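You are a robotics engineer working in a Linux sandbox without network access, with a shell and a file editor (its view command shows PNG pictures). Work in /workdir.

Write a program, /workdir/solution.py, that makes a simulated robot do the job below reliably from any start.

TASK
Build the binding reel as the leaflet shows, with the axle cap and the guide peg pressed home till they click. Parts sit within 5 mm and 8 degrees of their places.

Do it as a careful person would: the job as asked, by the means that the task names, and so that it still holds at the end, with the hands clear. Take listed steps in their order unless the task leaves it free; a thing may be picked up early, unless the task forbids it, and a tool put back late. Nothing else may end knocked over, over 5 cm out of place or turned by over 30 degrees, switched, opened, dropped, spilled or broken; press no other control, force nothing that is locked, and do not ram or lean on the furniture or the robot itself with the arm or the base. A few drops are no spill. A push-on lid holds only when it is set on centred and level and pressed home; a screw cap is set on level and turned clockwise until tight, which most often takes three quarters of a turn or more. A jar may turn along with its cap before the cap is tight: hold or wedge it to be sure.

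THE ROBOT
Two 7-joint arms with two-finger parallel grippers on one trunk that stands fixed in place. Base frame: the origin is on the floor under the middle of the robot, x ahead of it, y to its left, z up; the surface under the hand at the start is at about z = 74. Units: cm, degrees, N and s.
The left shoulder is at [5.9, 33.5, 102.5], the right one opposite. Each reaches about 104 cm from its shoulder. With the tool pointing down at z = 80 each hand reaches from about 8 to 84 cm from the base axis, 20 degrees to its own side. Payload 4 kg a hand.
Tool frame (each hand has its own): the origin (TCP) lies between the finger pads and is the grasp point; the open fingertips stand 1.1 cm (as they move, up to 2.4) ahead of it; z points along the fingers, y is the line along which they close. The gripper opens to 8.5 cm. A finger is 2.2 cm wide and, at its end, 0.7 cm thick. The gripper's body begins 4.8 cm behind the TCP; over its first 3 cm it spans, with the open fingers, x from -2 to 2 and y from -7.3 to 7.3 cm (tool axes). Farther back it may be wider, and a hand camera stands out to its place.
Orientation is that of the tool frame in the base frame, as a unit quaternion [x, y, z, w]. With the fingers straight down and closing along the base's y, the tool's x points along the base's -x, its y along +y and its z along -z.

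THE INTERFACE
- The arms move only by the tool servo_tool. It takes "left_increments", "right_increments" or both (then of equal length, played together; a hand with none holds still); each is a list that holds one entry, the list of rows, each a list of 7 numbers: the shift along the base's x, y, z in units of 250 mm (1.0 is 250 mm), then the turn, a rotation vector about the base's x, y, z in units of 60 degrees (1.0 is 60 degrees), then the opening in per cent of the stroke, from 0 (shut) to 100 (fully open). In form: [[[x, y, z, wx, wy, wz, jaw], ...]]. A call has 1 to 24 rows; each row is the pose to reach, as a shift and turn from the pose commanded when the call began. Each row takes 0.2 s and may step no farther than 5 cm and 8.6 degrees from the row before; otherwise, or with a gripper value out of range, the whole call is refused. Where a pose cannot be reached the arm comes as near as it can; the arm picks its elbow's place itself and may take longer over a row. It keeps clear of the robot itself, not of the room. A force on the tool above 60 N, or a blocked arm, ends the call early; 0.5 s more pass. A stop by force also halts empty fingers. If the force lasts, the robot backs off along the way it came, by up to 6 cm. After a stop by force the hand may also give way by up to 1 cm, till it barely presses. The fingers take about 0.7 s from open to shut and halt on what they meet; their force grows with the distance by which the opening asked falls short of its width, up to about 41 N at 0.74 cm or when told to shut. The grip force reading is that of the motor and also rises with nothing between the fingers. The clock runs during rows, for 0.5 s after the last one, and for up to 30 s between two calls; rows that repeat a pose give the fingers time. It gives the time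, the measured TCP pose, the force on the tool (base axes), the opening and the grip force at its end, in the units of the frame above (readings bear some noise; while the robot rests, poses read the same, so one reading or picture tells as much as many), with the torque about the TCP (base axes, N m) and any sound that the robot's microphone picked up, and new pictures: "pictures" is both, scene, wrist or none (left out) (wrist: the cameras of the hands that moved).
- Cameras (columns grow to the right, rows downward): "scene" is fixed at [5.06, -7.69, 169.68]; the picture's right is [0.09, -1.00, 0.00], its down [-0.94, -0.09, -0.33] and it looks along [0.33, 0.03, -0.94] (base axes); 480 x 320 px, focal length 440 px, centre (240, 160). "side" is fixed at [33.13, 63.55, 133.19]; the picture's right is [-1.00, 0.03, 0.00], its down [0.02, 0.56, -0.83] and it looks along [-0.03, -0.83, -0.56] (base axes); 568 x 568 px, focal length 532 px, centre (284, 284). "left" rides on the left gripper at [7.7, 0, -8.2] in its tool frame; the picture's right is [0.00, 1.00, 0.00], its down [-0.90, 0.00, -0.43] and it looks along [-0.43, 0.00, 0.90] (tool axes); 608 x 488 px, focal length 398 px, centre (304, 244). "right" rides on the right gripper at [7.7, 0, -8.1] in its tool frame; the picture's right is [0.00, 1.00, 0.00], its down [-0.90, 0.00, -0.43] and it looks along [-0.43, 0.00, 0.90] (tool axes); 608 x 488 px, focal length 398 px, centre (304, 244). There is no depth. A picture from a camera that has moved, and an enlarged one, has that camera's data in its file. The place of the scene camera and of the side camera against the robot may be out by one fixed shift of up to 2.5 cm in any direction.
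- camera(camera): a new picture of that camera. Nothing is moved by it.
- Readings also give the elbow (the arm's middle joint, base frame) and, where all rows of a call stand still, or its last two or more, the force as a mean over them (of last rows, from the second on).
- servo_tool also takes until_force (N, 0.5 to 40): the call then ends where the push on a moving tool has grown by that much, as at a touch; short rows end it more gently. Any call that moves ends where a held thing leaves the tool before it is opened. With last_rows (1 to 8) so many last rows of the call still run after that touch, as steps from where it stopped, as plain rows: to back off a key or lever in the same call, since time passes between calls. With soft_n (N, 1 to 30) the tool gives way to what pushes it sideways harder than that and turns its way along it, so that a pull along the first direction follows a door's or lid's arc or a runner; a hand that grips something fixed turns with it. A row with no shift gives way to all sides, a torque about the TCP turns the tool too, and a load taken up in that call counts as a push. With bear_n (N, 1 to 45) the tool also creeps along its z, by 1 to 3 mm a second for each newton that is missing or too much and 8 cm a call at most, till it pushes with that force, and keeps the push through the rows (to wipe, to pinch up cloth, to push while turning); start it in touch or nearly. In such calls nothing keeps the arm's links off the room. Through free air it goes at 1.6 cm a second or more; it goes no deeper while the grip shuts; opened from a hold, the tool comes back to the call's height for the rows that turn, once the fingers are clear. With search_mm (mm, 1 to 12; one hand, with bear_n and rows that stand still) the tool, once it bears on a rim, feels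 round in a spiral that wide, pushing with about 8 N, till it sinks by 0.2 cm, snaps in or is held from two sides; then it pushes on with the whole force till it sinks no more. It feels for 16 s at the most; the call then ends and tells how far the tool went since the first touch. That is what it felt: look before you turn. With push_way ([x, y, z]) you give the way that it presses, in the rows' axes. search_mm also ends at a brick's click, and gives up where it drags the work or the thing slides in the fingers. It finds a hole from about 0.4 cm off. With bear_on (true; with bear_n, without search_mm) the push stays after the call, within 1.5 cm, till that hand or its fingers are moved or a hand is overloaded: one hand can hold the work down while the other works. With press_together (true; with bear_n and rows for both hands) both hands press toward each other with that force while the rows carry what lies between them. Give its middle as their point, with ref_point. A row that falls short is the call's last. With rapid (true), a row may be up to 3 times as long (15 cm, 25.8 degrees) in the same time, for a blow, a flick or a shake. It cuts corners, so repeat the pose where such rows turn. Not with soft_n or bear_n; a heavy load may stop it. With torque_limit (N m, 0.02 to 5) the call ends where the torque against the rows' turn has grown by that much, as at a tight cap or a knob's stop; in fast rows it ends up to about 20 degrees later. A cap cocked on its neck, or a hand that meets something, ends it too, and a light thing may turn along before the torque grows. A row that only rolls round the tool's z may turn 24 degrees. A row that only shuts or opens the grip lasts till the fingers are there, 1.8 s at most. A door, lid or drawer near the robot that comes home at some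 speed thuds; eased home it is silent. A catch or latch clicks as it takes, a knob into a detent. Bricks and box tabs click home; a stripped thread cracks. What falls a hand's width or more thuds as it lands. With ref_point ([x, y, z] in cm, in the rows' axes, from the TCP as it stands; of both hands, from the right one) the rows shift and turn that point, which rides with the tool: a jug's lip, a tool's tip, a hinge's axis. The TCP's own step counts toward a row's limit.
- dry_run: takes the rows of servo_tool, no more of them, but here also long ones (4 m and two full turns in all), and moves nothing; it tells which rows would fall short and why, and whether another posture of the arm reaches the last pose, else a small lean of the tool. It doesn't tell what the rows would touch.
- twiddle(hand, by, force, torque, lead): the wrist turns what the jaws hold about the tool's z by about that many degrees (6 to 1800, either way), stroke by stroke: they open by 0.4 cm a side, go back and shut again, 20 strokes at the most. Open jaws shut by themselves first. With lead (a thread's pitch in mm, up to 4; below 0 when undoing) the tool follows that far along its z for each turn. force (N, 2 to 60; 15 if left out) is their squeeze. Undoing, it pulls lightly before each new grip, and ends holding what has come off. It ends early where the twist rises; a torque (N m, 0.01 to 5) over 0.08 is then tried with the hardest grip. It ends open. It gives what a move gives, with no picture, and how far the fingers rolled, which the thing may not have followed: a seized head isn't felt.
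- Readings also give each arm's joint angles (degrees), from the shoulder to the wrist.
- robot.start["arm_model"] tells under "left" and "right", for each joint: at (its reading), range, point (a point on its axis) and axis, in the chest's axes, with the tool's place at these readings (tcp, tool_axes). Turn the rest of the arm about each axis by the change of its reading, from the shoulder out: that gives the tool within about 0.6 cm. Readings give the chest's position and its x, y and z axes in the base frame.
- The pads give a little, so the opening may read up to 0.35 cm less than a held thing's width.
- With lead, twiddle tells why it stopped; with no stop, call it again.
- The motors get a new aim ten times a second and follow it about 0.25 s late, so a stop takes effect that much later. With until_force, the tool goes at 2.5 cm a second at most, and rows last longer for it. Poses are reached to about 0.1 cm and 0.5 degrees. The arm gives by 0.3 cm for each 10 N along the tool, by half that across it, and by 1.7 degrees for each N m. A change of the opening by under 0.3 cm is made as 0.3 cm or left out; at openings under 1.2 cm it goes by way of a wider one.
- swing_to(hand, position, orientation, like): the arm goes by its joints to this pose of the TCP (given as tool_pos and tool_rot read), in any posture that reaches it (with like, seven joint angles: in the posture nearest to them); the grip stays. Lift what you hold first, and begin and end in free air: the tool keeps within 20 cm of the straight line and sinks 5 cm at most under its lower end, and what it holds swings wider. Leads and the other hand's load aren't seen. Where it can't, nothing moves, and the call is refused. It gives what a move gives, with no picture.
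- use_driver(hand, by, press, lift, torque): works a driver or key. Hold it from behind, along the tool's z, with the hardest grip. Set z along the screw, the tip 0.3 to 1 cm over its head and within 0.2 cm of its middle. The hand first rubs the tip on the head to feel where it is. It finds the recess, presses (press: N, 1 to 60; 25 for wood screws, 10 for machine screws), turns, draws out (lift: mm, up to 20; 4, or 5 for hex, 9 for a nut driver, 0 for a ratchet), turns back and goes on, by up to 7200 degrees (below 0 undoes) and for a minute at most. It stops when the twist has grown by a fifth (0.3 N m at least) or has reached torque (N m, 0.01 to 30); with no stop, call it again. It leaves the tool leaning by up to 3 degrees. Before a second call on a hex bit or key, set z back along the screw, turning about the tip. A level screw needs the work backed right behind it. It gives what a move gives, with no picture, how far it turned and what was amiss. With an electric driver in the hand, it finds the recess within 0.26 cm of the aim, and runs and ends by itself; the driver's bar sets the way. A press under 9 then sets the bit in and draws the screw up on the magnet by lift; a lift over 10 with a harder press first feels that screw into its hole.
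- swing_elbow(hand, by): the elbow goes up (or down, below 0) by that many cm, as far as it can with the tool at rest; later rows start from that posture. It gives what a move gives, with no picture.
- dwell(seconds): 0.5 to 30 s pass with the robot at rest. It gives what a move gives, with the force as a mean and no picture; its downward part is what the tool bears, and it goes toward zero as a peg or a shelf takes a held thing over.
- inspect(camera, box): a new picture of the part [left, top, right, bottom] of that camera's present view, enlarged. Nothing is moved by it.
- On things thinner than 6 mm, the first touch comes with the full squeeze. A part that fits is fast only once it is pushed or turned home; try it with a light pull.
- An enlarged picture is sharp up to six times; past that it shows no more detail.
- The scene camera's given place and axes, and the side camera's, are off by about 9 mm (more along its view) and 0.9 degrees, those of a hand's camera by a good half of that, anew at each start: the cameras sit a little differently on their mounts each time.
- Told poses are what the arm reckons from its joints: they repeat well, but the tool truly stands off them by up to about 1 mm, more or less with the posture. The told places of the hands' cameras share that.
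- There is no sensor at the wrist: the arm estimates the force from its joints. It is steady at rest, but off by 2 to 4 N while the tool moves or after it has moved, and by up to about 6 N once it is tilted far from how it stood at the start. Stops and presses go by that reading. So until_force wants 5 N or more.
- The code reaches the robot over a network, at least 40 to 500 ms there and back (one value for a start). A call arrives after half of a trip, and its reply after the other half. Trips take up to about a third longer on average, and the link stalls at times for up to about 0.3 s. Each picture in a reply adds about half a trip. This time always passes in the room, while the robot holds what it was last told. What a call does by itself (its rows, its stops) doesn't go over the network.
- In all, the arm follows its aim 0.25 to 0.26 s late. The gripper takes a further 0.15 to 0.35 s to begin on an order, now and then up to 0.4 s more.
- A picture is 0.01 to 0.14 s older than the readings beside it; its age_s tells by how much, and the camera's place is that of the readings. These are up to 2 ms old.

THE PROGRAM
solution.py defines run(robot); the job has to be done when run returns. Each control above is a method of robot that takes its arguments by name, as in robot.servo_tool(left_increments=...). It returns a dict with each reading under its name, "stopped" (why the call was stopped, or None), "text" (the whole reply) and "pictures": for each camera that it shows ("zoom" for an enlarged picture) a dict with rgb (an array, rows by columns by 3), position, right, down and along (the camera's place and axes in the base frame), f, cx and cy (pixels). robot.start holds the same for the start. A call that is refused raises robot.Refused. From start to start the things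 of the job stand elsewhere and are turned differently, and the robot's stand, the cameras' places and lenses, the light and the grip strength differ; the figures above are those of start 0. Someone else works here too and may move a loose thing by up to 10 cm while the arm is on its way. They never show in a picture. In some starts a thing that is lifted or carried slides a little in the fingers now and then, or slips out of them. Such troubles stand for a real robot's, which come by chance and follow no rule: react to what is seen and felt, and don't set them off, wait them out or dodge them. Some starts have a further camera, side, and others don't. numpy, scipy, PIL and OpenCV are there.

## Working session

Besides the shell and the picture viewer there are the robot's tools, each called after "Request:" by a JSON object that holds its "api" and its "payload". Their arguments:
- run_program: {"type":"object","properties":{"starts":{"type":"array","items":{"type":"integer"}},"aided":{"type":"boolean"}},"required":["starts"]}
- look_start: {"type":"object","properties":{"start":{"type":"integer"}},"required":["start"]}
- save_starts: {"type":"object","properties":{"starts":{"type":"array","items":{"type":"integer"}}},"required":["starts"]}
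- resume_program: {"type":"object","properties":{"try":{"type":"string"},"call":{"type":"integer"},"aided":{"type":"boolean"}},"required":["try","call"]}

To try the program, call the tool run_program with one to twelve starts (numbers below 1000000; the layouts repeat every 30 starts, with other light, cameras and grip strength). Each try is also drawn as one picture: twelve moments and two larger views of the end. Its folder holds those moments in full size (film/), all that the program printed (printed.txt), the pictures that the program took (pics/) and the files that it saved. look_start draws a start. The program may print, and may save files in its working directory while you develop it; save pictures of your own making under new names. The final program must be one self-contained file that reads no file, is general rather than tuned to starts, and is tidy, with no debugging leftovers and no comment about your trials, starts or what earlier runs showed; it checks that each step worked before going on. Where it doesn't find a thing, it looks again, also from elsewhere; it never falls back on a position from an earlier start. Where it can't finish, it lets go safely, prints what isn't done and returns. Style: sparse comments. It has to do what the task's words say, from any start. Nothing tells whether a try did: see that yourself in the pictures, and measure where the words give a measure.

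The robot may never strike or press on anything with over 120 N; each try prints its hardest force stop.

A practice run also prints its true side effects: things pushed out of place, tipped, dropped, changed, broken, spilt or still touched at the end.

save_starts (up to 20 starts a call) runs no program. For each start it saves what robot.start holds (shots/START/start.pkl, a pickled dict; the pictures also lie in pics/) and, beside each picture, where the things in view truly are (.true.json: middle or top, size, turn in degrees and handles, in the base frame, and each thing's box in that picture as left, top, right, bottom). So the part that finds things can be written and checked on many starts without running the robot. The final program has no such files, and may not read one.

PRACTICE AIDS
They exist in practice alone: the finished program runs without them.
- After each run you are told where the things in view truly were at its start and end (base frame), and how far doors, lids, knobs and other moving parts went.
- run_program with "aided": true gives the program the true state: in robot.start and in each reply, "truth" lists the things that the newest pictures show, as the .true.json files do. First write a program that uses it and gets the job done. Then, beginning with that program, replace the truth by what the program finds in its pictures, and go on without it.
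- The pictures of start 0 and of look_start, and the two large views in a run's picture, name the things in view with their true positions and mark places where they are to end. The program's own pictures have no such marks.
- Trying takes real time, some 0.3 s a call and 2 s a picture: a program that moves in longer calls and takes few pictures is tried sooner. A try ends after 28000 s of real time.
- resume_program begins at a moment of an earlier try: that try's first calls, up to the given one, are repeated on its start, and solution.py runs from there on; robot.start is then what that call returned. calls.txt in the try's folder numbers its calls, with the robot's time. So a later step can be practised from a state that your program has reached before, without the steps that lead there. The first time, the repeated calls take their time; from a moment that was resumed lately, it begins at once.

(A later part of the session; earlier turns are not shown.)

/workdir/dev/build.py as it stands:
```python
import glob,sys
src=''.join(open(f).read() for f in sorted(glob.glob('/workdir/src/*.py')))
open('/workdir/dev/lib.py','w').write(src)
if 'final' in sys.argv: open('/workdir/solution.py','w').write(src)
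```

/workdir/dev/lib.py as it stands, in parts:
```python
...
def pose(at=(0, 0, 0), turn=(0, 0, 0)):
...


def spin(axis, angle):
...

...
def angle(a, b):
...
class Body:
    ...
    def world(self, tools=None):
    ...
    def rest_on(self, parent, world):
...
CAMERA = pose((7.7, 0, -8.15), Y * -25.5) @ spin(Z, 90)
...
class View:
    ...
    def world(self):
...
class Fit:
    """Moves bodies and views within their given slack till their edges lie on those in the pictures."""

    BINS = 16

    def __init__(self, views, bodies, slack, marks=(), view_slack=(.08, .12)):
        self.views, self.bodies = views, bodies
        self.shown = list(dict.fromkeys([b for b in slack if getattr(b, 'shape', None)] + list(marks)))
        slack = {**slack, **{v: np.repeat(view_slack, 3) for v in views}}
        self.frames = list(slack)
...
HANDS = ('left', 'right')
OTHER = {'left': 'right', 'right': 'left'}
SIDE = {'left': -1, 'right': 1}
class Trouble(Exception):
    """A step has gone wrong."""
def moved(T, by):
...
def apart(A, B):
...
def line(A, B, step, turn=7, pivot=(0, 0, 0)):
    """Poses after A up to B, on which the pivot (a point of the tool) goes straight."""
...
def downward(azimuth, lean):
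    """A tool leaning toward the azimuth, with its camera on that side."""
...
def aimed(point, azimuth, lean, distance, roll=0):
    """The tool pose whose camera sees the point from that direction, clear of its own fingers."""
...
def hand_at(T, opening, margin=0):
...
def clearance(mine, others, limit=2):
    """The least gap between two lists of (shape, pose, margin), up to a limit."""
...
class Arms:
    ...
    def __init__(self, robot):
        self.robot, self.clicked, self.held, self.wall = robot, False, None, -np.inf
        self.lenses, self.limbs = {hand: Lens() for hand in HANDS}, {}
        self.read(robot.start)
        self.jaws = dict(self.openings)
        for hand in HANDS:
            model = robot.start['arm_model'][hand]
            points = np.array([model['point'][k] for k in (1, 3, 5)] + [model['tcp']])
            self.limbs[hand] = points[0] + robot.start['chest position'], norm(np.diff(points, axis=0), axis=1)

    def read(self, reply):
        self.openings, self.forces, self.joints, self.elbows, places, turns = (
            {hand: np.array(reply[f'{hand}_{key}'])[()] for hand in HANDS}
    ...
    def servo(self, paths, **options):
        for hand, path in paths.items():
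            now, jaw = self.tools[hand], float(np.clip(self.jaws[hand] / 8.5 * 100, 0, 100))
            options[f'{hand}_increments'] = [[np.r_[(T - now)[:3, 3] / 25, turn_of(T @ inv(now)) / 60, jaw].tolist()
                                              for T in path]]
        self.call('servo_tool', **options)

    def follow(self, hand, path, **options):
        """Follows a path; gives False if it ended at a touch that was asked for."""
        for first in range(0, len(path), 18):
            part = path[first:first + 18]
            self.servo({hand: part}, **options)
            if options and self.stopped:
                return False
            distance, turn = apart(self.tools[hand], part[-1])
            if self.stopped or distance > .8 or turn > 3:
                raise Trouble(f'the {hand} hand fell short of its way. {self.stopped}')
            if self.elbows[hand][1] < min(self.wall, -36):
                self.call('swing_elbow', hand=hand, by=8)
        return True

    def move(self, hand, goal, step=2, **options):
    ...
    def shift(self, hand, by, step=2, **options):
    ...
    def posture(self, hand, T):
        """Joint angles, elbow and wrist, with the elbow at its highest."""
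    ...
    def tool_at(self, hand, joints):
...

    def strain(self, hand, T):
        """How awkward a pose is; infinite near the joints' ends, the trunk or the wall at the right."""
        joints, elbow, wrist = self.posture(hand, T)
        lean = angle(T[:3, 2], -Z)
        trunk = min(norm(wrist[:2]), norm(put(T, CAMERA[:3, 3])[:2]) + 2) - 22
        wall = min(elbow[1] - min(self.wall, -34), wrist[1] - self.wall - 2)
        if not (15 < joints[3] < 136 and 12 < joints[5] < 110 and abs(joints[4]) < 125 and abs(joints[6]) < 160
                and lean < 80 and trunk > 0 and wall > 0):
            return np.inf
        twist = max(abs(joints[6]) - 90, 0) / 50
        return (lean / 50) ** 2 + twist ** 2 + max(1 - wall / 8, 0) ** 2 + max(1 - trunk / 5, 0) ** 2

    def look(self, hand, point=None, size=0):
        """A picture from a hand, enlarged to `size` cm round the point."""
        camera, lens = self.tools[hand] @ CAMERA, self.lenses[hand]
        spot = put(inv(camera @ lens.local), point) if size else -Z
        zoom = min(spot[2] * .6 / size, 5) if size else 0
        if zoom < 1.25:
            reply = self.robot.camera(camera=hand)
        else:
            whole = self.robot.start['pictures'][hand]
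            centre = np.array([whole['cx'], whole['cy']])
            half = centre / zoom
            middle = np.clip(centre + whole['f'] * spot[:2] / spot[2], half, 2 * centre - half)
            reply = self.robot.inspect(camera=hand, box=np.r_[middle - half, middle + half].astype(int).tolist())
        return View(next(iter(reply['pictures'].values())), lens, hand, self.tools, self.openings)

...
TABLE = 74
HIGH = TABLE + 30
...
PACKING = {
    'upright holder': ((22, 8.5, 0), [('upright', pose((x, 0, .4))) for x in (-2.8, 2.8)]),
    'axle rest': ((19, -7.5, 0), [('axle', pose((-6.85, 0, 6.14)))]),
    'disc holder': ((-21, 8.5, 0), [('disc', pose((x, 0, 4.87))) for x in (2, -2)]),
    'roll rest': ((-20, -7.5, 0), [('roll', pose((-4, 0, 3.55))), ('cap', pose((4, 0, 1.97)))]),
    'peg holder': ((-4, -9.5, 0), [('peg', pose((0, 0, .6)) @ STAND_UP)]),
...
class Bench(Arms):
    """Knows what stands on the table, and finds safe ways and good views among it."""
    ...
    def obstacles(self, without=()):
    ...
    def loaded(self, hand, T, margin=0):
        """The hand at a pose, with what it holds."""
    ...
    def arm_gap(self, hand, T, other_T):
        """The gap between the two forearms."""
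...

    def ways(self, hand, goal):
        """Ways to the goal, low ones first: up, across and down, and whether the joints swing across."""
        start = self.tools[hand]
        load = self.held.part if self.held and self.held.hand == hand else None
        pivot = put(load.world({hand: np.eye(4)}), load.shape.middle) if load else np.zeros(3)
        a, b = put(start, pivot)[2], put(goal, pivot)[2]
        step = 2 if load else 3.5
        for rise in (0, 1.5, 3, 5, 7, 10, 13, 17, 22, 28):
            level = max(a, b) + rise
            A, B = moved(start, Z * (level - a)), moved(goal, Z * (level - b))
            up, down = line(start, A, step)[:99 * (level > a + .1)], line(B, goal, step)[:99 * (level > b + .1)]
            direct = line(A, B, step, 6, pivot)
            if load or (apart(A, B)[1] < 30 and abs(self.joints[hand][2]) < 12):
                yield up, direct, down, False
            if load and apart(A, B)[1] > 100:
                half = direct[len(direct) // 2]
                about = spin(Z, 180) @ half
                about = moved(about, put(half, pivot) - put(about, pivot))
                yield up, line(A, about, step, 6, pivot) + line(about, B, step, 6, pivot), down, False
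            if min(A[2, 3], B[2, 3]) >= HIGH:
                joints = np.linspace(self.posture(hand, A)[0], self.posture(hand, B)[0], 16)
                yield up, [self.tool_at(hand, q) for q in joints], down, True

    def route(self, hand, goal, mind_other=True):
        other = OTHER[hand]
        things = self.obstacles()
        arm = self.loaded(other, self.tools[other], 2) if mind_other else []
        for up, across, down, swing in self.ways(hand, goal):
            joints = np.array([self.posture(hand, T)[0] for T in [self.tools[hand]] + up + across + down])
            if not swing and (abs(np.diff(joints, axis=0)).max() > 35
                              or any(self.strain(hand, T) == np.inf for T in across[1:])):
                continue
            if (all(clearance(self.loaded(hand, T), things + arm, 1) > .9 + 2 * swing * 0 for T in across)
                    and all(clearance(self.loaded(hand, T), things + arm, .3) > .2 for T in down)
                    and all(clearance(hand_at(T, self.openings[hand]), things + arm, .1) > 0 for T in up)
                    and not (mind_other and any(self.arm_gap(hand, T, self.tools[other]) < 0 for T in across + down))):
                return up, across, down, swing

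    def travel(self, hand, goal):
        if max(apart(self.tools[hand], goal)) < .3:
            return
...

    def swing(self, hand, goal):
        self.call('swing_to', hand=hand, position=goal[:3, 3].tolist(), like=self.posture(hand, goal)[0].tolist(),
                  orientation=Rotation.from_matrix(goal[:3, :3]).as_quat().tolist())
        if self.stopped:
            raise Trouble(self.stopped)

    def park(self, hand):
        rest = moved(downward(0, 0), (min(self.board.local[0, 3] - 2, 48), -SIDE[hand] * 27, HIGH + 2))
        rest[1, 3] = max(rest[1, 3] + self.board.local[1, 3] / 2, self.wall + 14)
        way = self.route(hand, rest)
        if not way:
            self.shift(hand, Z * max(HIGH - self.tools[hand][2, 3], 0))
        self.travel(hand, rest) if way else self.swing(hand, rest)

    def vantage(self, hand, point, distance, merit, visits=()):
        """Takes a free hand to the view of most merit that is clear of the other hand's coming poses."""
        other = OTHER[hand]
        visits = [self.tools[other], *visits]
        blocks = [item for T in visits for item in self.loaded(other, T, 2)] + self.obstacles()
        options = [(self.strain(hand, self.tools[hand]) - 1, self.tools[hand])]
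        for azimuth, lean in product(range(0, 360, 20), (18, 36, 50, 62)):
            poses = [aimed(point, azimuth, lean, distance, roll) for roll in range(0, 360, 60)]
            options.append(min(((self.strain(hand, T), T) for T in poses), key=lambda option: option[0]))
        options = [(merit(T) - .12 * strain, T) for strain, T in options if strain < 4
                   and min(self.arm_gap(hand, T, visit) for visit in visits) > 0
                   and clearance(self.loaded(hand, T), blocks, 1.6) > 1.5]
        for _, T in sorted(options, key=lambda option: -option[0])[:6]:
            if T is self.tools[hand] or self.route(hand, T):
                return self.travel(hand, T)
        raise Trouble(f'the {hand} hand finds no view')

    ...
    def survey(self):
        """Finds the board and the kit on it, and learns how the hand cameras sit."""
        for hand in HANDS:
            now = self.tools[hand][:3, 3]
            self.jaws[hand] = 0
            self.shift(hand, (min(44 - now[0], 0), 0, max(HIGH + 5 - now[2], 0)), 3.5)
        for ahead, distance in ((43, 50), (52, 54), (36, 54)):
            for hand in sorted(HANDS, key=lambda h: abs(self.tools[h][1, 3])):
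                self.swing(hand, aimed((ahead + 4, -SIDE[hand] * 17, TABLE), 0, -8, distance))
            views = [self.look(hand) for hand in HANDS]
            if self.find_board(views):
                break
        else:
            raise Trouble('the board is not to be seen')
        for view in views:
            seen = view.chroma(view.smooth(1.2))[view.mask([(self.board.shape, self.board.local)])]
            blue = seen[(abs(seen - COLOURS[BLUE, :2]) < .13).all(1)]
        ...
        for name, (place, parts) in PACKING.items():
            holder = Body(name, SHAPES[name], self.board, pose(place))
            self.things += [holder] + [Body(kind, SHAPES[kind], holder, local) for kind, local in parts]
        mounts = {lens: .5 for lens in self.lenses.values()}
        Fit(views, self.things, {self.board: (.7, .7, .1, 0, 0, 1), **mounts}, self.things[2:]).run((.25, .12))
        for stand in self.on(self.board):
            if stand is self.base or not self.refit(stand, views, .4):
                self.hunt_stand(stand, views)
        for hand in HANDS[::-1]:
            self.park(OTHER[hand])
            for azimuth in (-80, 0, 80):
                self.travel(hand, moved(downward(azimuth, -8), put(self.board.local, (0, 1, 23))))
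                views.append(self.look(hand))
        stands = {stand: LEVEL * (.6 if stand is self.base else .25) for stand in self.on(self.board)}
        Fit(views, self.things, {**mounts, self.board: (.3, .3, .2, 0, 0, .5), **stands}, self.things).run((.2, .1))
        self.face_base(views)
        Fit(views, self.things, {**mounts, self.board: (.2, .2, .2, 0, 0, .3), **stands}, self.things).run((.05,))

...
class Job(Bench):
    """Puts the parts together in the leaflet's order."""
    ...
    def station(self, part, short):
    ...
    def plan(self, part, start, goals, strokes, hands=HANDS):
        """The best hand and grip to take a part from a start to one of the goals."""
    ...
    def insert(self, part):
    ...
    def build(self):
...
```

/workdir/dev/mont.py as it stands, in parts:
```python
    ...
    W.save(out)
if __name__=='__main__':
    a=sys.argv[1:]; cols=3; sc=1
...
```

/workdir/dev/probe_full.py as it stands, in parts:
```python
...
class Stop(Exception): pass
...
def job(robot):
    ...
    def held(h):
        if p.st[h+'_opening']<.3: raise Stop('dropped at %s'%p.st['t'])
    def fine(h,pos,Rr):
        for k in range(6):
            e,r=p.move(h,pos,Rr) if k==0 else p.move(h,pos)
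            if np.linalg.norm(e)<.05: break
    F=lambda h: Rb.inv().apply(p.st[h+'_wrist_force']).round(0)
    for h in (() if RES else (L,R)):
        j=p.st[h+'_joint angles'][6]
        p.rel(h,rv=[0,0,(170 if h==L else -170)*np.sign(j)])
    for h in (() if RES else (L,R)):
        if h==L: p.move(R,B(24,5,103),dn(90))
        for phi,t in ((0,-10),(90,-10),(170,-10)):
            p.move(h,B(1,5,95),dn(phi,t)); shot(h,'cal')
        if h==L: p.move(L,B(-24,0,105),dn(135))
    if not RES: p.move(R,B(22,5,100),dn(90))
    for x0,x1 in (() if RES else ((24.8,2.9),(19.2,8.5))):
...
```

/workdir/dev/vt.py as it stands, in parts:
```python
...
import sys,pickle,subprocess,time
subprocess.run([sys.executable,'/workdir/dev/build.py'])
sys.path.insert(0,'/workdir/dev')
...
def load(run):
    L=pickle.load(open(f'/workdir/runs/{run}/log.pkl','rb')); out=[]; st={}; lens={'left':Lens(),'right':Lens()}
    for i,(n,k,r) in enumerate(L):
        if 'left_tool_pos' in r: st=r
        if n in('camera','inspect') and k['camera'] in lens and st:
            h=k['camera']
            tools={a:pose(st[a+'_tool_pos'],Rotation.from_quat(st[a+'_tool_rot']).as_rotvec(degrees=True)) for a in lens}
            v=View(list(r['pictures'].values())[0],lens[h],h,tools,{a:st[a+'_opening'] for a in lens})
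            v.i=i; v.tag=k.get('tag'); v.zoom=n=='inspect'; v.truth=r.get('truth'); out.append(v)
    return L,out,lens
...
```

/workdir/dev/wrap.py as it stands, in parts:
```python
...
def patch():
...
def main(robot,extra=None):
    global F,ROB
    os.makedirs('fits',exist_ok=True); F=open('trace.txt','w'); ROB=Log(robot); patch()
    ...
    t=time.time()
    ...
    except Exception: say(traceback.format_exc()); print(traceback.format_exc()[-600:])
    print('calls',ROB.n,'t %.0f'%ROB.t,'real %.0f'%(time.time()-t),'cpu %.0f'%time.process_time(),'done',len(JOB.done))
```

```bash
cd /workdir && cat runs/017_start1/trace.txt; cat runs/017_start1/calls.txt | cut -c1-250; ls runs/017_start1 runs/017_start1/fits
```

```text
   0    0.0  survey
   6   19.6   find_board . -> True cpu0.8
   6   19.6   find_board . -> True cpu0.7
   6   19.6   fit#1 board:0.93/241 upright:0.78/94 upright:0.83/49 upright:0.81/21 axle re:0.86/107 axle:0.75/66 disc ho:0.92/36 disc:0.93/35 disc:0.95/36 roll re:0.98/30 roll:0.95/33 cap:0.82/14 peg hol:0.96/36 peg:0.67/19 | board[ 0.17  0.25 -0.02  0.    0.    0.05] lens[-0.18  0.18 -0.51  0.41  0.29 -0.3 ]
   6   19.6   hunt_stand base .
   6   19.6    fit#2 base:0.80/172 | 
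   6   19.6    fit#3 base:0.80/172 | base[ 0.25 -0.25  0.    0.    0.    3.58]
   6   19.6    fit#4 base:0.99/176 | base[ 0.15 -0.07  0.    0.    0.   -0.94]
   6   19.6    fit#5 base:0.99/176 | 
   6   19.6    fit#6 base:0.80/172 | 
   6   19.6     fit#7 base:0.99/176 | 
   6   19.6     fit#8 base:0.99/176 | 
   6   19.6    refit base . -> True cpu0.2
   6   19.6   hunt_stand -> True cpu1.4
   6   19.6    fit#9 upright:0.78/94 upright:0.83/49 upright:0.81/21 | 
   6   19.6    fit#10 upright:0.78/94 upright:0.83/49 upright:0.81/21 | 
   6   19.6   refit upright holder . 0.40 -> True cpu0.5
   6   19.6    fit#11 axle re:0.85/107 axle:0.77/66 | 
   6   19.6    fit#12 axle re:0.85/107 axle:0.77/66 | 
   6   19.6   refit axle rest . 0.40 -> True cpu0.4
   6   19.6    fit#13 disc ho:0.92/36 disc:0.92/35 disc:0.95/36 | 
   6   19.6    fit#14 disc ho:0.92/36 disc:0.92/35 disc:0.95/36 | 
   6   19.6   refit disc holder . 0.40 -> True cpu0.3
   6   19.6    fit#15 roll re:0.98/30 roll:0.94/33 cap:0.81/14 | 
   6   19.6    fit#16 roll re:0.98/30 roll:0.94/33 cap:0.81/14 | 
   6   19.6   refit roll rest . 0.40 -> True cpu0.2
   6   19.6    fit#17 peg hol:0.96/36 peg:0.72/19 | 
   6   19.6    fit#18 peg hol:0.96/36 peg:0.72/19 | 
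   6   19.6   refit peg holder . 0.40 -> True cpu0.2
   6   19.6   park left
   7   27.8    travel left P[-21.5  -2.   31.2] lean0 cam90 j [21 10 24 94 -4 77  4] elbow y 20 8s cpu0.0
   8   27.8   !! Trouble swing_to was refused: it found no way there; nothing moved
   8   27.8   travel right P[ 0.  1. 23.] lean8 cam10 j [ 39 -10  -2 104  16  68 -44] elbow y -49 0s cpu0.0
1 1.3 s servo_tool
2 2.9 s servo_tool
3 13.0 s swing_to
4 19.6 s swing_to
5 19.7 s camera
6 19.9 s camera
7 27.8 s servo_tool
runs/017_start1:
calls.txt
film
film.png
fits
pics
printed.txt
solution.py
trace.txt

runs/017_start1/fits:
001.jpg
002.jpg
003.jpg
004.jpg
005.jpg
006.jpg
007.jpg
008.jpg
009.jpg
010.jpg
011.jpg
012.jpg
013.jpg
014.jpg
015.jpg
016.jpg
017.jpg
018.jpg
```

View /workdir/runs/017_start1/film.png

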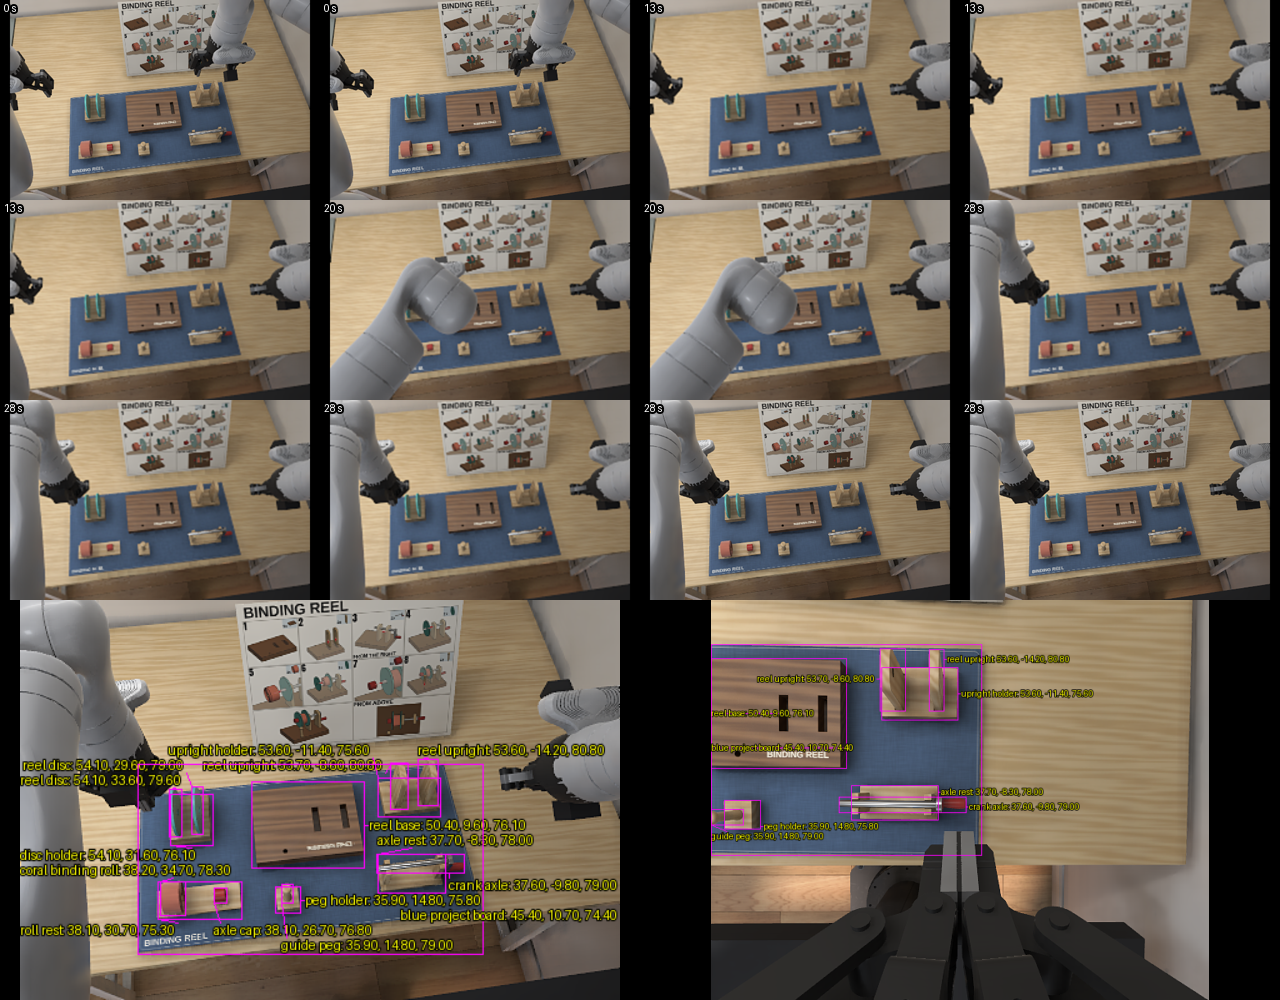

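View /workdir/runs/017_start1/fits/001.jpg

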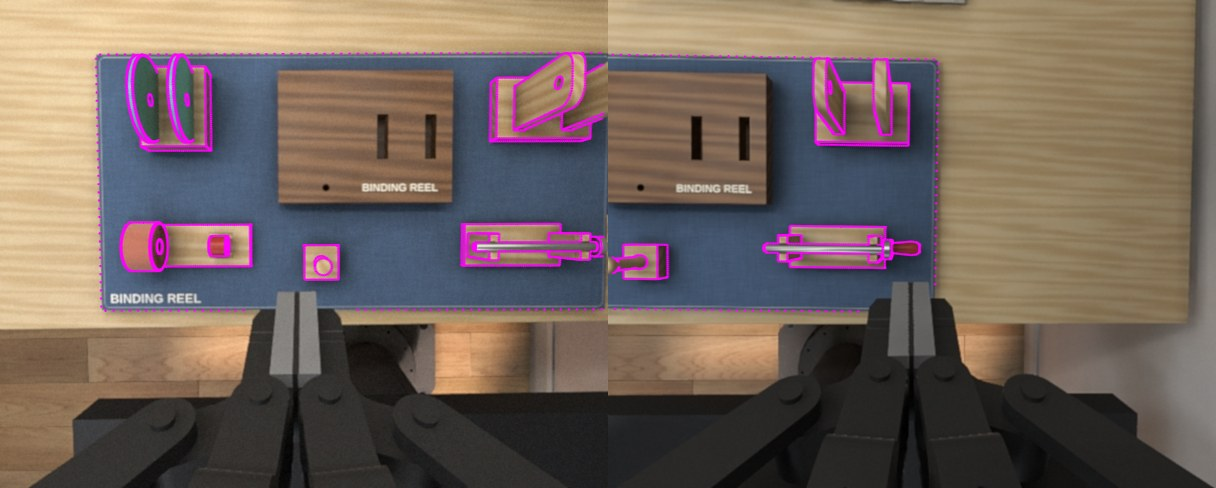

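```bash
cd /workdir && cat > solution.py <<'EOF'
import sys; sys.path.insert(0,'/workdir/dev')
from lib import *
np.set_printoptions(precision=1,suppress=True,linewidth=200)
def run(robot):
    j=Bench(robot)
    for h in HANDS: j.jaws[h]=0; j.shift(h,Z*5)
    def sw(h,T,tag):
        try: j.swing(h,T); r='ok'
        except Trouble as e: r='NO'
        q,e,w=j.posture(h,T)
        print(tag,r,'q',q.round(),'got',j.joints[h][[2]],'e',e,'w',w,'gap %.1f %.1f'%(j.arm_gap(h,T,j.tools[OTHER[h]])+15,clearance(hand_at(T,0),hand_at(j.tools[OTHER[h]],0),30)))
        return r=='ok'
    sw('left',moved(downward(0,0),(45,55,108)),'Lfar')
    for y in (0,10,20): sw('right',moved(downward(-80,-8),(46,y,106)),'R%d'%y)
    for x,y in ((36,0),(36,10),(30,0),(26,0),(22,0)): sw('right',moved(downward(0,0),(x,y,106)),'R%d,%d'%(x,y))
    sw('right',moved(downward(0,0),(46,-5,106)),'R')
    for y in (22,18,16,14,12,10,8): 
        if not sw('left',moved(downward(0,0),(46,y,106)),'L%d'%y): break
    for k in range(8):
        a=j.tools['left'][1,3]
        try: j.shift('left',-Y*1.5)
        except Trouble as e: print(e); break
    print('servo',j.tools['left'][:3,3],j.tools['right'][:3,3],j.joints['left'])
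EOF
```

```text
(no output)
```

Request:
{"api": "run_program", "payload": {"starts": [1]}}

```text
start 1: the program ran to its end; ended at 56 s after 22 calls; force stops 0; side effects: none; picture: runs/018_start1/film.png
truly, at the start (base frame, cm): reel base middle [50.4, 9.6, 76.1], turned -91.0 degrees; reel upright middle [53.7, -8.6, 80.8], turned -91.0 degrees; reel upright middle [53.6, -14.2, 80.8], turned -91.0 degrees; crank axle middle [37.6, -9.8, 79.0], turned -89.0 degrees; reel disc middle [54.1, 33.6, 79.6], turned 2.0 degrees; reel disc middle [54.1, 29.6, 79.6], turned 2.0 degrees; coral binding roll middle [38.2, 34.7, 78.3], turned 63.0 degrees; axle cap middle [38.1, 26.7, 76.8], turned 168.0 degrees; guide peg middle [35.9, 14.8, 79.0], turned -91.0 degrees; axle rest middle [37.7, -8.3, 78.0], turned -91.0 degrees; disc holder middle [54.1, 31.6, 76.1], turned -91.0 degrees; roll rest middle [38.1, 30.7, 75.3], turned -91.0 degrees; upright holder middle [53.6, -11.4, 75.6], turned -91.0 degrees; blue project board middle [45.4, 10.7, 74.4], turned -91.0 degrees; peg holder middle [35.9, 14.8, 75.8], turned -91.0 degrees; binding reel leaflet middle [77.6, -3.0, 87.3], turned -91.0 degrees
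truly, at the end (base frame, cm): reel base middle [50.4, 9.6, 76.1], turned -91.0 degrees; reel upright middle [53.7, -8.6, 80.8], turned -91.0 degrees; reel upright middle [53.6, -14.2, 80.8], turned -91.0 degrees; crank axle middle [37.6, -9.8, 79.0], turned -89.0 degrees; reel disc middle [54.1, 33.6, 79.6], turned 2.0 degrees; reel disc middle [54.1, 29.6, 79.6], turned 2.0 degrees; coral binding roll middle [38.2, 34.7, 78.3], turned 63.0 degrees; axle cap middle [38.1, 26.7, 76.8], turned 168.0 degrees; guide peg middle [35.9, 14.8, 79.0], turned -91.0 degrees; axle rest middle [37.7, -8.3, 78.0], turned -91.0 degrees; upright holder middle [53.6, -11.4, 75.6], turned -91.0 degrees; blue project board middle [45.4, 10.7, 74.4], turned -91.0 degrees; peg holder middle [35.9, 14.8, 75.8], turned -91.0 degrees; binding reel leaflet middle [77.6, -3.0, 87.3], turned -91.0 degrees; disc holder middle [54.1, 31.6, 76.1], turned -91.0 degrees; roll rest middle [38.1, 30.7, 75.3], turned -91.0 degrees
Lfar ok q [-29.  18.   0.  78.  -0.  84.  29.] got [0.6] e [ 17.6  39.9 142.4] w [ 45.  55. 139.] gap 54.5 30.0
R0 ok q [  44.   33.    0.   59.    7.   92. -124.] got [1.4] e [ 22.7 -17.6 137.8] w [ 45.3   4.2 136.6] gap 44.8 30.0
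R10 ok q [  51.   47.    0.   33.    6.  105. -129.] got [2.1] e [ 25.6  -9.7 131.3] w [ 45.3  14.2 136.6] gap 36.1 29.0
R20 NO q [  56.   64.    0.    0.    7.  122. -133.] got [2.1] e [ 27.4  -2.2 121. ] w [ 45.3  24.2 136.6] gap 27.3 17.7
R36,0 ok q [ 48.  19.   0.  80.   0.  80. -48.] got [0.] e [ 15.4 -23.2 142.2] w [ 36.   0. 137.] gap 44.3 30.0
R36,10 ok q [ 56.  30.   0.  63.   0.  87. -56.] got [-1.] e [ 18.3 -15.9 138.8] w [ 36.  10. 137.] gap 35.5 30.0
R30,0 ok q [ 55.  14.   0.  87.   0.  78. -55.] got [-1.8] e [ 12.2 -25.1 143.3] w [ 30.   0. 137.] gap 42.1 30.0
R26,0 ok q [ 59.  11.   0.  91.   0.  78. -59.] got [-3.6] e [ 10.4 -26.4 143.8] w [ 26.   0. 137.] gap 41.2 30.0
R22,0 ok q [ 65.   9.   0.  94.   0.  77. -65.] got [-1.3] e [  8.9 -27.7 144.1] w [ 22.   0. 137.] gap 40.5 30.0
R ok q [ 36.  25.   0.  72.   0.  83. -36.] got [0.1] e [ 20.6 -23.2 140.7] w [ 46.  -5. 137.] gap 53.2 30.0
L22 ok q [ 16.  15.   0.  87.  -0.  79. -16.] got [-1.2] e [ 16.4  30.6 143.2] w [ 46.  22. 137.] gap 27.0 16.6
L18 ok q [ 21.  17.   0.  84.  -0.  79. -21.] got [-2.6] e [ 17.2  29.2 142.8] w [ 46.  18. 137.] gap 23.0 12.7
L16 ok q [ 24.  18.   0.  83.  -0.  80. -24.] got [-0.2] e [ 17.7  28.4 142.6] w [ 46.  16. 137.] gap 21.0 10.8
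L14 ok q [ 26.  19.   0.  81.  -0.  80. -26.] got [-0.8] e [ 18.2  27.6 142.3] w [ 46.  14. 137.] gap 19.0 8.9
L12 ok q [ 28.  20.   0.  79.  -0.  81. -28.] got [-1.3] e [ 18.7  26.7 142. ] w [ 46.  12. 137.] gap 17.0 7.0
L10 ok q [ 31.  21.   0.  77.  -0.  81. -31.] got [-1.7] e [ 19.2  25.8 141.7] w [ 46.  10. 137.] gap 15.0 5.0
L8 ok q [ 33.  23.   0.  75.  -0.  82. -33.] got [-2.1] e [ 19.8  24.8 141.3] w [ 46.   8. 137.] gap 13.0 3.1
the left hand fell short of its way. 
servo [ 46.3   5.8 106. ] [ 46.3  -6.1 106. ] [ -1.5  39.2 -69.9  72.   35.5  90.7 -62.2]
```

```bash
cd /workdir && python3 - <<'EOF'
s=open('src/d_bench.py').read()
a=s.index("    def ways(self"); b=s.index("    def swing(self")
s=s[:a]+'''    def ways(self, hand, goal):
        """Ways to the goal, low ones first, each as its poses up, across and down."""
        start = self.tools[hand]
        load = self.held.part if self.held and self.held.hand == hand else None
        pivot = put(load.world({hand: np.eye(4)}), load.shape.middle) if load else np.zeros(3)
        a, b = put(start, pivot)[2], put(goal, pivot)[2]
        step = 2 if load else 3.5
        for rise in (0, 1.5, 3, 5, 7, 10, 13, 17, 22):
            level = max(a, b) + rise
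            A, B = moved(start, Z * (level - a)), moved(goal, Z * (level - b))
            up = line(start, A, step) if level > a + .1 else []
            down = line(B, goal, step) if level > b + .1 else []
            yield up, line(A, B, step, 6, pivot), down
            if apart(A, B)[1] > 20:
                turns = [self.tool_at(hand, q) for q in np.linspace(*(self.posture(hand, T)[0] for T in (A, B)), 6)]
                places = np.linspace(put(A, pivot), put(B, pivot), 6)
                corners = [moved(T, place - put(T, pivot)) for T, place in zip(turns, places)]
                yield up, [T for ends in zip(corners, corners[1:]) for T in line(*ends, step, 6, pivot)], down

    def route(self, hand, goal, mind_other=True):
        other = OTHER[hand]
        things = self.obstacles() + (self.loaded(other, self.tools[other], 1.5) if mind_other else [])
        for up, across, down in self.ways(hand, goal):
            path = up + across + down
            joints = np.array([self.posture(hand, T)[0] for T in [self.tools[hand]] + path])
            if (abs(np.diff(joints, axis=0)).max() < 35 and max(self.strain(hand, T, 3) for T in path) < np.inf
                    and not (mind_other and min(self.arm_gap(hand, T, self.tools[other]) for T in path) < -1)
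                    and all(clearance(self.loaded(hand, T), things, 1) > .9 for T in across)
                    and all(clearance(self.loaded(hand, T), things, .3) > .2 for T in down)
                    and all(clearance(hand_at(T, self.openings[hand]), things, .1) > 0 for T in up)):
                return path

    def travel(self, hand, goal):
        path = self.route(hand, goal)
        if not path and not (self.held and self.held.hand != hand) and self.route(hand, goal, False):
            self.park(OTHER[hand])
            path = self.route(hand, goal)
        if not path:
            raise Trouble(f'the {hand} hand has no free way')
        self.follow(hand, path)

'''+s[b:]
a=s.index("    def park(self"); b=s.index("    def vantage(self")
s=s[:a]+'''    def park(self, hand):
        ahead, aside = self.board.local[:2, 3]
        rest = moved(downward(0, 0), (np.clip(ahead - 5, 36, 45), aside - SIDE[hand] * 30, HIGH))
        path = self.route(hand, rest)
        if path:
            return self.follow(hand, path)
        self.shift(hand, Z * max(HIGH - 3 - self.tools[hand][2, 3], 0))
        self.swing(hand, rest)

'''+s[b:]
s=s.replace("for ahead, distance in ((43, 50), (52, 54), (36, 54)):","for ahead, distance in ((53, 50), (60, 52), (46, 50)):")
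s=s.replace("aimed((ahead + 4, -SIDE[hand] * 17, TABLE), 0, -8, distance)","aimed((ahead, -SIDE[hand] * 19, TABLE), 0, 0, distance)")
s=s.replace("""        for hand in HANDS[::-1]:
            self.park(OTHER[hand])
            for azimuth in (-80, 0, 80):
                self.travel(hand, moved(downward(azimuth, -8), put(self.board.local, (0, 1, 23))))
                views.append(self.look(hand))
""","""        for hand in HANDS:
            for azimuth, lean, distance in ((0, 15, 36), (80, 30, 32), (-80, 15, 28)):
                spot = put(self.board.local, (SIDE[hand] * 11, -1, 0))
                self.travel(hand, aimed(spot, SIDE[hand] * -azimuth, lean, distance))
                views.append(self.look(hand))
            self.park(hand)
""")
s=s.replace("if T is self.tools[hand] or self.route(hand, T):\n                return self.travel(hand, T)","path = [] if T is self.tools[hand] else self.route(hand, T)\n            if path is not None:\n                return self.follow(hand, path)")
open('src/d_bench.py','w').write(s)
s=open('src/c_arm.py').read()
a=s.index("    def strain(self"); b=s.index("    def look(self")
s=s[:a]+'''    def strain(self, hand, T, leeway=0):
        """How awkward a pose is; infinite near the joints' ends, the trunk or the wall at the right."""
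        joints, elbow, wrist = self.posture(hand, T)
        lean = angle(T[:3, 2], -Z)
        trunk = min(norm(wrist[:2]), norm(put(T, CAMERA[:3, 3])[:2]) + 2) - 22
        wall = min(elbow[1] - min(self.wall, -34), wrist[1] - self.wall - 2)
        spare = min(joints[3] - 22, 136 - joints[3], joints[5] - 15, 108 - joints[5], 125 - abs(joints[4]),
                    160 - abs(joints[6]), 78 - lean)
        if spare < -2 * leeway or min(trunk, wall) < -leeway / 2:
            return np.inf
        return (np.maximum([lean / 50, (abs(joints[6]) - 90) / 50, 1 - wall / 8, 1 - trunk / 5, 1 - spare / 20], 0) ** 2).sum()

'''+s[b:]
s=s.replace("""        for first in range(0, len(path), 18):
            part = path[first:first + 18]
""","""        count = 20 if options else 12
        for first in range(0, len(path), count):
            part = path[first:first + count]
""")
s=s.replace("""            if self.elbows[hand][1] < min(self.wall, -36):
""","""            if self.elbows[hand][1] < min(self.wall + 6, self.posture(hand, part[-1])[1][1] - 4) and not options:
""")
open('src/c_arm.py','w').write(s)
EOF
cat > dev/mock.py <<'EOF'
"""kinematic mock with perfect vision, for testing the planners"""
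import sys,pickle,subprocess,time,json,glob,traceback,os
subprocess.run([sys.executable,'/workdir/dev/build.py'])
sys.path.insert(0,'/workdir/dev')
import lib, wrap
from lib import *
HOLD={k:v[0][:2] for k,v in PACKING.items()}
def truth(s):
    T={}
    for f in glob.glob(f'/workdir/shots/{s}/pics/*.true.json'):
        d=json.load(open(f)); d=d if isinstance(d,list) else d.get('things',d)
        for x in d: T[x['name']]=x
    return T
class Mock:
    class Refused(Exception): pass
    def __init__(s,n):
        s.start=pickle.load(open(f'/workdir/shots/{n}/start.pkl','rb')); s.st=dict(s.start); s.T=truth(n); s.job=None; s.width={}
    def put(s,h,T):
        j=s.job; q,e,w=j.posture(h,T)
        s.st.update({h+'_tool_pos':T[:3,3].tolist(),h+'_tool_rot':Rotation.from_matrix(T[:3,:3]).as_quat().tolist(),h+'_joint angles':q,h+'_elbow':e})
    def servo_tool(s,**k):
        for h in HANDS:
            if h+'_increments' in k:
                rows=np.array(k[h+'_increments'][0]); assert len(rows)<=24
                P=[pose()]+[pose(r[:3]*25,r[3:6]*60) for r in rows]
                for a,b in zip(P,P[1:]): d=apart(a,b); assert d[0]<=5 and d[1]<=8.6,d
                r=rows[-1]; now=s.job.tools[h]; T=pose(turn=r[3:6]*60)@now; T[:3,3]=now[:3,3]+r[:3]*25; s.put(h,T)
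                s.st[h+'_opening']=max(r[6]*.085,s.width.get(h,0)); s.st['t']+=.2*len(rows)+.5
        s.st['heard']='snap' if sys._getframe(4).f_code.co_name=='snap' or sys._getframe(5).f_code.co_name=='snap' else None
        return dict(s.st)
    def swing_to(s,hand,position,orientation,like):
        s.put(hand,pose(position,Rotation.from_quat(orientation).as_rotvec(degrees=True))); return dict(s.st)
    def swing_elbow(s,**k): return dict(s.st)
    def camera(s,camera): return {'pictures':{camera:s.start['pictures'][camera]}}
    def inspect(s,camera,box): return s.camera(camera)
def install():
    def frun(self,*a,**k):
        self.quality={b:1. for b in self.shown}; self.extent=dict(self.quality); self.score=1; return self
    Fit.run=frun
    def fb(self,views):
        T=M.T; d=np.array(T['upright holder']['centre'])-T['disc holder']['centre']; yaw=np.degrees(np.arctan2(d[1],d[0]))
        o=np.mean([np.array(T[k]['centre'])-put(spin(Z,yaw),[*v,0]) for k,v in HOLD.items() if k in T],0); o[2]=74.8
        self.board.local=pose(o,Z*yaw); x=T['reel base']; self.base.rest_on(self.board,pose((*x['centre'][:2],74.8),Z*x['yaw'])); return True
    Job.find_board=fb; Job.hunt_stand=lambda *a:True; Job.face_base=lambda *a:None
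    t0=Job.take
    def take(self,part,plan):
        M.width[plan.hand]=plan.grip.width
        try: t0(self,part,plan)
        except Trouble: M.width[plan.hand]=0; raise
    Job.take=take
    d0=Job.draw_back
    def db(self,hand,grip): M.width[hand]=0; d0(self,hand,grip)
    Job.draw_back=db
    s0=Job.snap
    def snap(self,part,hand=None):
        s0(self,part,hand); self.clicked=True
        if self.held: self.move(self.held.hand,self.station(part,0))
    Job.snap=snap
    i0=Job.__init__
    def init(self,robot): M.job=self; i0(self,robot)
    Job.__init__=init
    wrap.overlay=lambda fit: np.zeros((2,2,3),np.uint8); cv2.imwrite=lambda *a:0
    install.said=wrap.say
    wrap.say=lambda *a: None if str(a[0]).startswith('fit#') else install.said(*a)
    wrap.patch()
def play(n,tag=''):
    global M
    M=Mock(n); wrap.F=open(f'/tmp/mock{n}{tag}.txt','w'); wrap.ROB=wrap.Log(M); t=time.time()
    try: lib.run(wrap.ROB)
    except Exception: print(traceback.format_exc()[-900:])
    print(n,'board',M.job.board.local[:2,3].round(),'done',len(M.job.done),'t %.0f'%M.st['t'],'real %.0f'%(time.time()-t),flush=True)
if __name__=='__main__':
    install()
    for n in sys.argv[1:]: play(int(n))
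EOF
head -c 400 shots/1/pics/*scene*.true.json; echo; python3 dev/mock.py 1; cat /tmp/mock1.txt | cut -c1-170 | grep -v refit | head -120
```

```text
{"time_s": 0.0, "things": [{"name": "reel base", "centre": [50.4, 9.6, 76.1], "size": [20.0, 15.0, 2.6], "yaw": -91.0, "tilt": 0, "foot_top_z": [74.8, 77.4], "box": [185, 145, 275, 214]}, {"name": "reel upright", "centre": [53.7, -8.6, 80.8], "size": [1.2, 5.0, 11.2], "yaw": -91.0, "tilt": 0, "foot_top_z": [75.2, 86.4], "box": [296, 130, 310, 167]}, {"name": "reel upright", "centre": [53.6, -14.2,
1 board [45. 11.] done 8 t 277 real 10
   0    0.0  survey
   6    1.4   find_board . -> True cpu0.0
   6    1.4   find_board . -> True cpu0.0
   6    1.4   hunt_stand base .
   6    1.4   hunt_stand -> True cpu0.0
   7    3.3   travel left P[-11.    0.7  26.6] lean1 cam91 j [ 17  17   0  93   0  70 -17] elbow y 19 2s cpu0.1
  10    7.5   travel left P[-17.4   0.1  21.8] lean15 cam171 j [ -3  19   0 101 -16  64 -70] elbow y 24 4s cpu0.0
  14   14.6   travel left P[-11.4  -1.1  18.8] lean1 cam11 j [ 16  19   0 105  -1  56  64] elbow y 19 7s cpu0.1
  15   14.6   park left
  17   19.0   park -> True cpu0.0
  18   21.5   travel right P[11.   0.7 26.6] lean1 cam91 j [ 40  30   0  73   0  77 -40] elbow y -31 2s cpu0.0
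  21   25.7   travel right P[17.4  0.2 21.8] lean15 cam11 j [ 25  24   0  94 -16  60 -97] elbow y -37 4s cpu0.0
  25   32.8   travel right P[11.4 -1.1 18.8] lean1 cam171 j [41 31  0 85  0 63 40] elbow y -30 7s cpu0.1
  26   32.8   park right
  28   37.2   park -> True cpu0.0
  28   37.2  mount upright
  28   37.2   set_base
  28   37.2   fetch upright
  28   37.2    plan upright P[19.2  8.5  0.4] lean180 cam-0 . (0 1.12 4.05) -> plan(right c0.0 w5.0) cpu0.2
  28   37.2    take upright plan(right c0.0 w5.0)
  31   42.5     travel right P[19.2  8.5 18.8] lean0 cam180 j [28 36  0 77  0 67 62] elbow y -33 5s cpu0.0
  34   46.3       servo {'until_force': 9} r [18.18  3.56  9.85] F[0. 0. 0.]
  36   47.7   insert upright
  36   47.7    watch upright
  40   58.7    travel right P[ 3.  5. 14.] lean0 cam180 j [43 47  0 64  0 69 46] elbow y -23 3s cpu0.0
  42   58.7    measure upright 0.10 -> (4.05 0.00 0.00) cpu0.0
  42   58.7    align upright 2.25
  45   59.6     measure upright -> (2.25 0.00 0.00) cpu0.0
  45   59.6    advance upright 0
  46   64.1       servo {'until_force': 7} r [2.   0.   9.85] F[0. 0. 0.]
  48   64.1     measure upright -> (-0.10 0.00 0.00) cpu0.0
  48   64.1    advance -> -0.10 cpu0.0
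  48   64.1    release base
  50   66.1   secure upright
  52   66.1    measure upright 0.10 -> (-0.10 0.00 0.00) cpu0.0
  52   66.1  mount upright
  52   66.1   fetch upright
  52   66.1    plan upright P[24.8  8.5  0.4] lean180 cam-0 . (0 1.12 4.05) -> plan(right c0.0 w5.0) cpu0.1
  52   66.1    take upright plan(right c0.0 w5.0)
  53   68.2     travel right P[24.8  8.5 18.8] lean0 cam180 j [22 33  0 83  0 65 67] elbow y -36 2s cpu0.0
  56   72.0       servo {'until_force': 9} r [23.78  3.6   9.85] F[0. 0. 0.]
  58   73.4   insert upright
  58   73.4    watch upright
  59   76.3    travel right P[ 8.5  5.  14. ] lean0 cam180 j [39 42  0 74  0 64 50] elbow y -26 3s cpu0.0
  61   76.3    measure upright 0.10 -> (4.05 0.00 0.00) cpu0.0
  61   76.3    align upright 2.25
  64   77.2     measure upright -> (2.25 0.00 0.00) cpu0.0
  64   77.2    advance upright 0
  65   81.7       servo {'until_force': 7} r [ 7.5  -0.    9.85] F[0. 0. 0.]
  67   81.7     measure upright -> (-0.10 0.00 0.00) cpu0.0
  67   81.7    advance -> -0.10 cpu0.0
  67   81.7    release base
  69   83.7   secure upright
  71   83.7    measure upright 0.10 -> (-0.10 0.00 0.00) cpu0.0
  71   83.7  mount axle
  71   83.7   fetch axle
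  71   83.7    plan axle P[12.2 -7.5  6.1] lean180 cam-0 . (0 6.55 14.90) -> plan(right c0.0 w2.1) cpu0.4
  71   83.7    take axle plan(right c0.0 w2.1)
  73   86.5     travel right P[28.7 -7.5 15.7] lean15 cam180 j [ 14  14   0 122 -22  42  92] elbow y -42 2s cpu0.0
  76   90.1       servo {'until_force': 9} r [ 25.43 -12.39   7.13] F[0. 0. 0.]
  78   91.5   insert axle
  78   91.5    watch axle
  80   95.1    travel right P[25.4  4.9 10.6] lean15 cam180 j [ 14  33   0 103 -22  43  91] elbow y -39 4s cpu0.1
  82   95.1    measure axle 0.10 -> (14.90 0.00 0.00) cpu0.0
  82   95.1    align axle 13.10
  85   96.0     measure axle -> (13.10 0.00 0.00) cpu0.0
  85   96.0    advance axle 11.60
  86   98.5       servo {'until_force': 8} r [21.09 -0.   10.59] F[0. 0. 0.]
  88   98.5     measure axle 0.60 -> (11.60 0.00 0.00) cpu0.0
  88   98.5    advance -> 11.60 cpu0.0
  88   98.5    align axle 7.65
  91   99.8     measure axle -> (7.65 0.00 0.00) cpu0.0
  91   99.8    advance axle 6
  92  102.7       servo {'until_force': 8} r [15.49 -0.   10.59] F[0. 0. 0.]
  94  102.7     measure axle 0.60 -> (6.00 0.00 0.00) cpu0.0
  94  102.7    advance -> 6.00 cpu0.0
  94  102.7    advance axle 0.45
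  95  106.4       servo {'until_force': 8} r [ 9.94 -0.   10.59] F[0. 0. 0.]
  97  106.4     measure axle 0.60 -> (0.45 0.00 0.00) cpu0.0
  97  106.4    advance -> 0.45 cpu0.0
  97  106.4    release base
  99  108.4   secure axle
 101  108.4    measure axle 0.10 -> (0.45 0.00 0.00) cpu0.0
 101  108.4    push_home axle
 101  108.4     reach_for . axle [50.24  0.3  84.5 ] [0.02 1.   0.  ] 0.45
 103  110.2      travel right P[13.8  5.  11.6] lean10 cam180 j [ 30  37   0  90 -12  48  67] elbow y -32 1s cpu0.0
 105  112.0     reach_for -> right cpu0.2
 106  113.5       servo {'until_force': 10} r [10.2  -0.   11.58] F[0. 0. 0.]
 110  115.3    measure axle 0.10 -> (0.00 0.00 0.00) cpu0.0
 110  115.3  mount disc
 110  115.3   fetch disc
 110  115.3    plan disc P[-19.    8.5   4.9] lean180 cam-0 . (0 3.21 8.23) -> plan(left c0.0 w0.6) cpu0.1
 110  115.3    take disc plan(left c0.0 w0.6)
 114  123.5     travel left P[-19.    8.5  19.4] lean0 cam90 j [ 5 29  0 88  0 63 -4] elbow y 21 8s cpu0.1
 117  127.3       servo {'until_force': 9} l [-20.02   3.34  10.46] F[0. 0. 0.]
 119  128.7   insert disc
 119  128.7    watch disc
 124  141.0    travel left P[-6.2  5.1 15.2] lean0 cam90 j [ 21  31   0  93   0  56 -20] elbow y 15 2s cpu0.0
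 126  141.0    measure disc 0.10 -> (8.23 0.00 0.00) cpu0.0
 126  141.0    align disc 6.43
 129  141.9     measure disc -> (6.43 0.00 0.00) cpu0.0
 129  141.9    advance disc 5.08
 130  144.4       servo {'until_force': 8} l [-4.02  0.   15.19] F[0. 0. 0.]
 132  144.4     measure disc 0.60 -> (5.08 0.00 0.00) cpu0.0
 132  144.4    advance -> 5.08 cpu0.0
 132  144.4    advance disc 0
 133  147.9       servo {'until_force': 8} l [ 1.06 -0.   15.19] F[0. 0. 0.]
 135  147.9     measure disc 0.60 -> (0.00 0.00 0.00) cpu0.0
 135  147.9    advance -> 0.00 cpu0.0
 135  147.9    release base
 137  149.9   secure disc
 139  149.9    measure disc 0.10 -> (0.00 0.00 0.00) cpu0.0
 139  149.9  mount roll
 139  149.9   fetch roll
 139  149.9    plan roll P[-24.   -7.5   3.5] lean180 cam-0 . (0 2.88 7.57) -> plan(left c0.0 w5.5) cpu0.7
 139  149.9    take roll plan(left c0.0 w5.5)
 142  155.4     travel left P[-26.5  -5.1  12.6] lean21 cam-176 j [-15  31   0 104 -12  64 -69] elbow y 29 5s cpu0.0
 145  159.0       servo {'until_force': 9} l [-25.13 -12.5    4.26] F[0. 0. 0.]
 147  160.4   insert roll
 147  160.4    watch roll
```

```bash
cd /workdir && export OMP_NUM_THREADS=1 OPENBLAS_NUM_THREADS=1; (python3 dev/mock.py $(seq 0 14) > /tmp/a.txt 2>&1 &  sleep 2; python3 dev/mock.py $(seq 15 29) > /tmp/b.txt 2>&1; wait); cat /tmp/a.txt /tmp/b.txt | cut -c1-150; grep -h "plan .*->" /tmp/mock*.txt | awk '{print $4,$(NF-3),$(NF-2),$(NF-1)}' | sort | uniq -c
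```

```text
Not done: there is no grip on the axle
0 board [37. -6.] done 2 t 103 real 2
1 board [45. 11.] done 8 t 277 real 9
Not done: the right hand finds no view
2 board [46.  2.] done 4 t 191 real 6
Not done: the right hand finds no view
3 board [42. -2.] done 4 t 191 real 6
4 board [47.  0.] done 8 t 310 real 10
5 board [52. -2.] done 8 t 301 real 10
Not done: the left hand has no free way
6 board [ 53. -14.] done 0 t 2 real 0
7 board [57. -5.] done 8 t 291 real 9
Not done: there is no grip on the axle
8 board [42. -2.] done 2 t 84 real 2
9 board [53.  8.] done 8 t 284 real 9
10 board [42. 13.] done 8 t 308 real 9
Not done: the left hand has no free way
11 board [41.  3.] done 2 t 84 real 3
12 board [52.  0.] done 8 t 336 real 11
Not done: the right hand finds no view
13 board [43. -5.] done 4 t 189 real 7
Not done: the right hand finds no view
14 board [48.  2.] done 4 t 191 real 5
Not done: the right hand finds no view
15 board [42. -1.] done 4 t 194 real 7
Not done: the right hand finds no view
16 board [47. -8.] done 4 t 205 real 6
Not done: the left hand has no free way
17 board [41.  6.] done 2 t 90 real 3
18 board [51.  8.] done 8 t 294 real 11
19 board [42. 10.] done 8 t 278 real 9
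20 board [53.  2.] done 8 t 282 real 11
21 board [57.  6.] done 8 t 305 real 10
22 board [56. -5.] done 8 t 300 real 9
Not done: the right hand finds no view
23 board [42.  0.] done 4 t 190 real 6
24 board [46. -3.] done 8 t 333 real 10
25 board [52. -0.] done 8 t 293 real 10
Not done: the left hand has no free way
26 board [58. -4.] done 0 t 2 real 0
Not done: the right hand finds no view
27 board [43. -9.] done 4 t 155 real 4
Not done: the left hand has no free way
28 board [ 56. -10.] done 0 t 2 real 0
Not done: the right hand finds no view
29 board [47. -4.] done 4 t 189 real 5
      2 axle 14.90) -> None
      2 axle plan(left c0.0 w2.1)
     23 axle plan(right c0.0 w2.1)
      1 base plan(left c0.0 w4.2)
      1 base plan(right c0.0 w4.2)
     10 cap plan(left c0.0 w2.4)
      4 cap plan(left c0.5 w2.4)
     37 disc plan(left c0.0 w0.6)
     14 peg plan(left c0.0 w1.8)
     23 roll plan(left c0.0 w5.5)
     54 upright plan(right c0.0 w5.0)
```

```bash
cd /workdir && cat > solution.py <<'EOF'
import sys; sys.path.insert(0,'/workdir/dev')
import wrap
def run(robot): wrap.main(robot)
EOF
```

```text
(no output)
```

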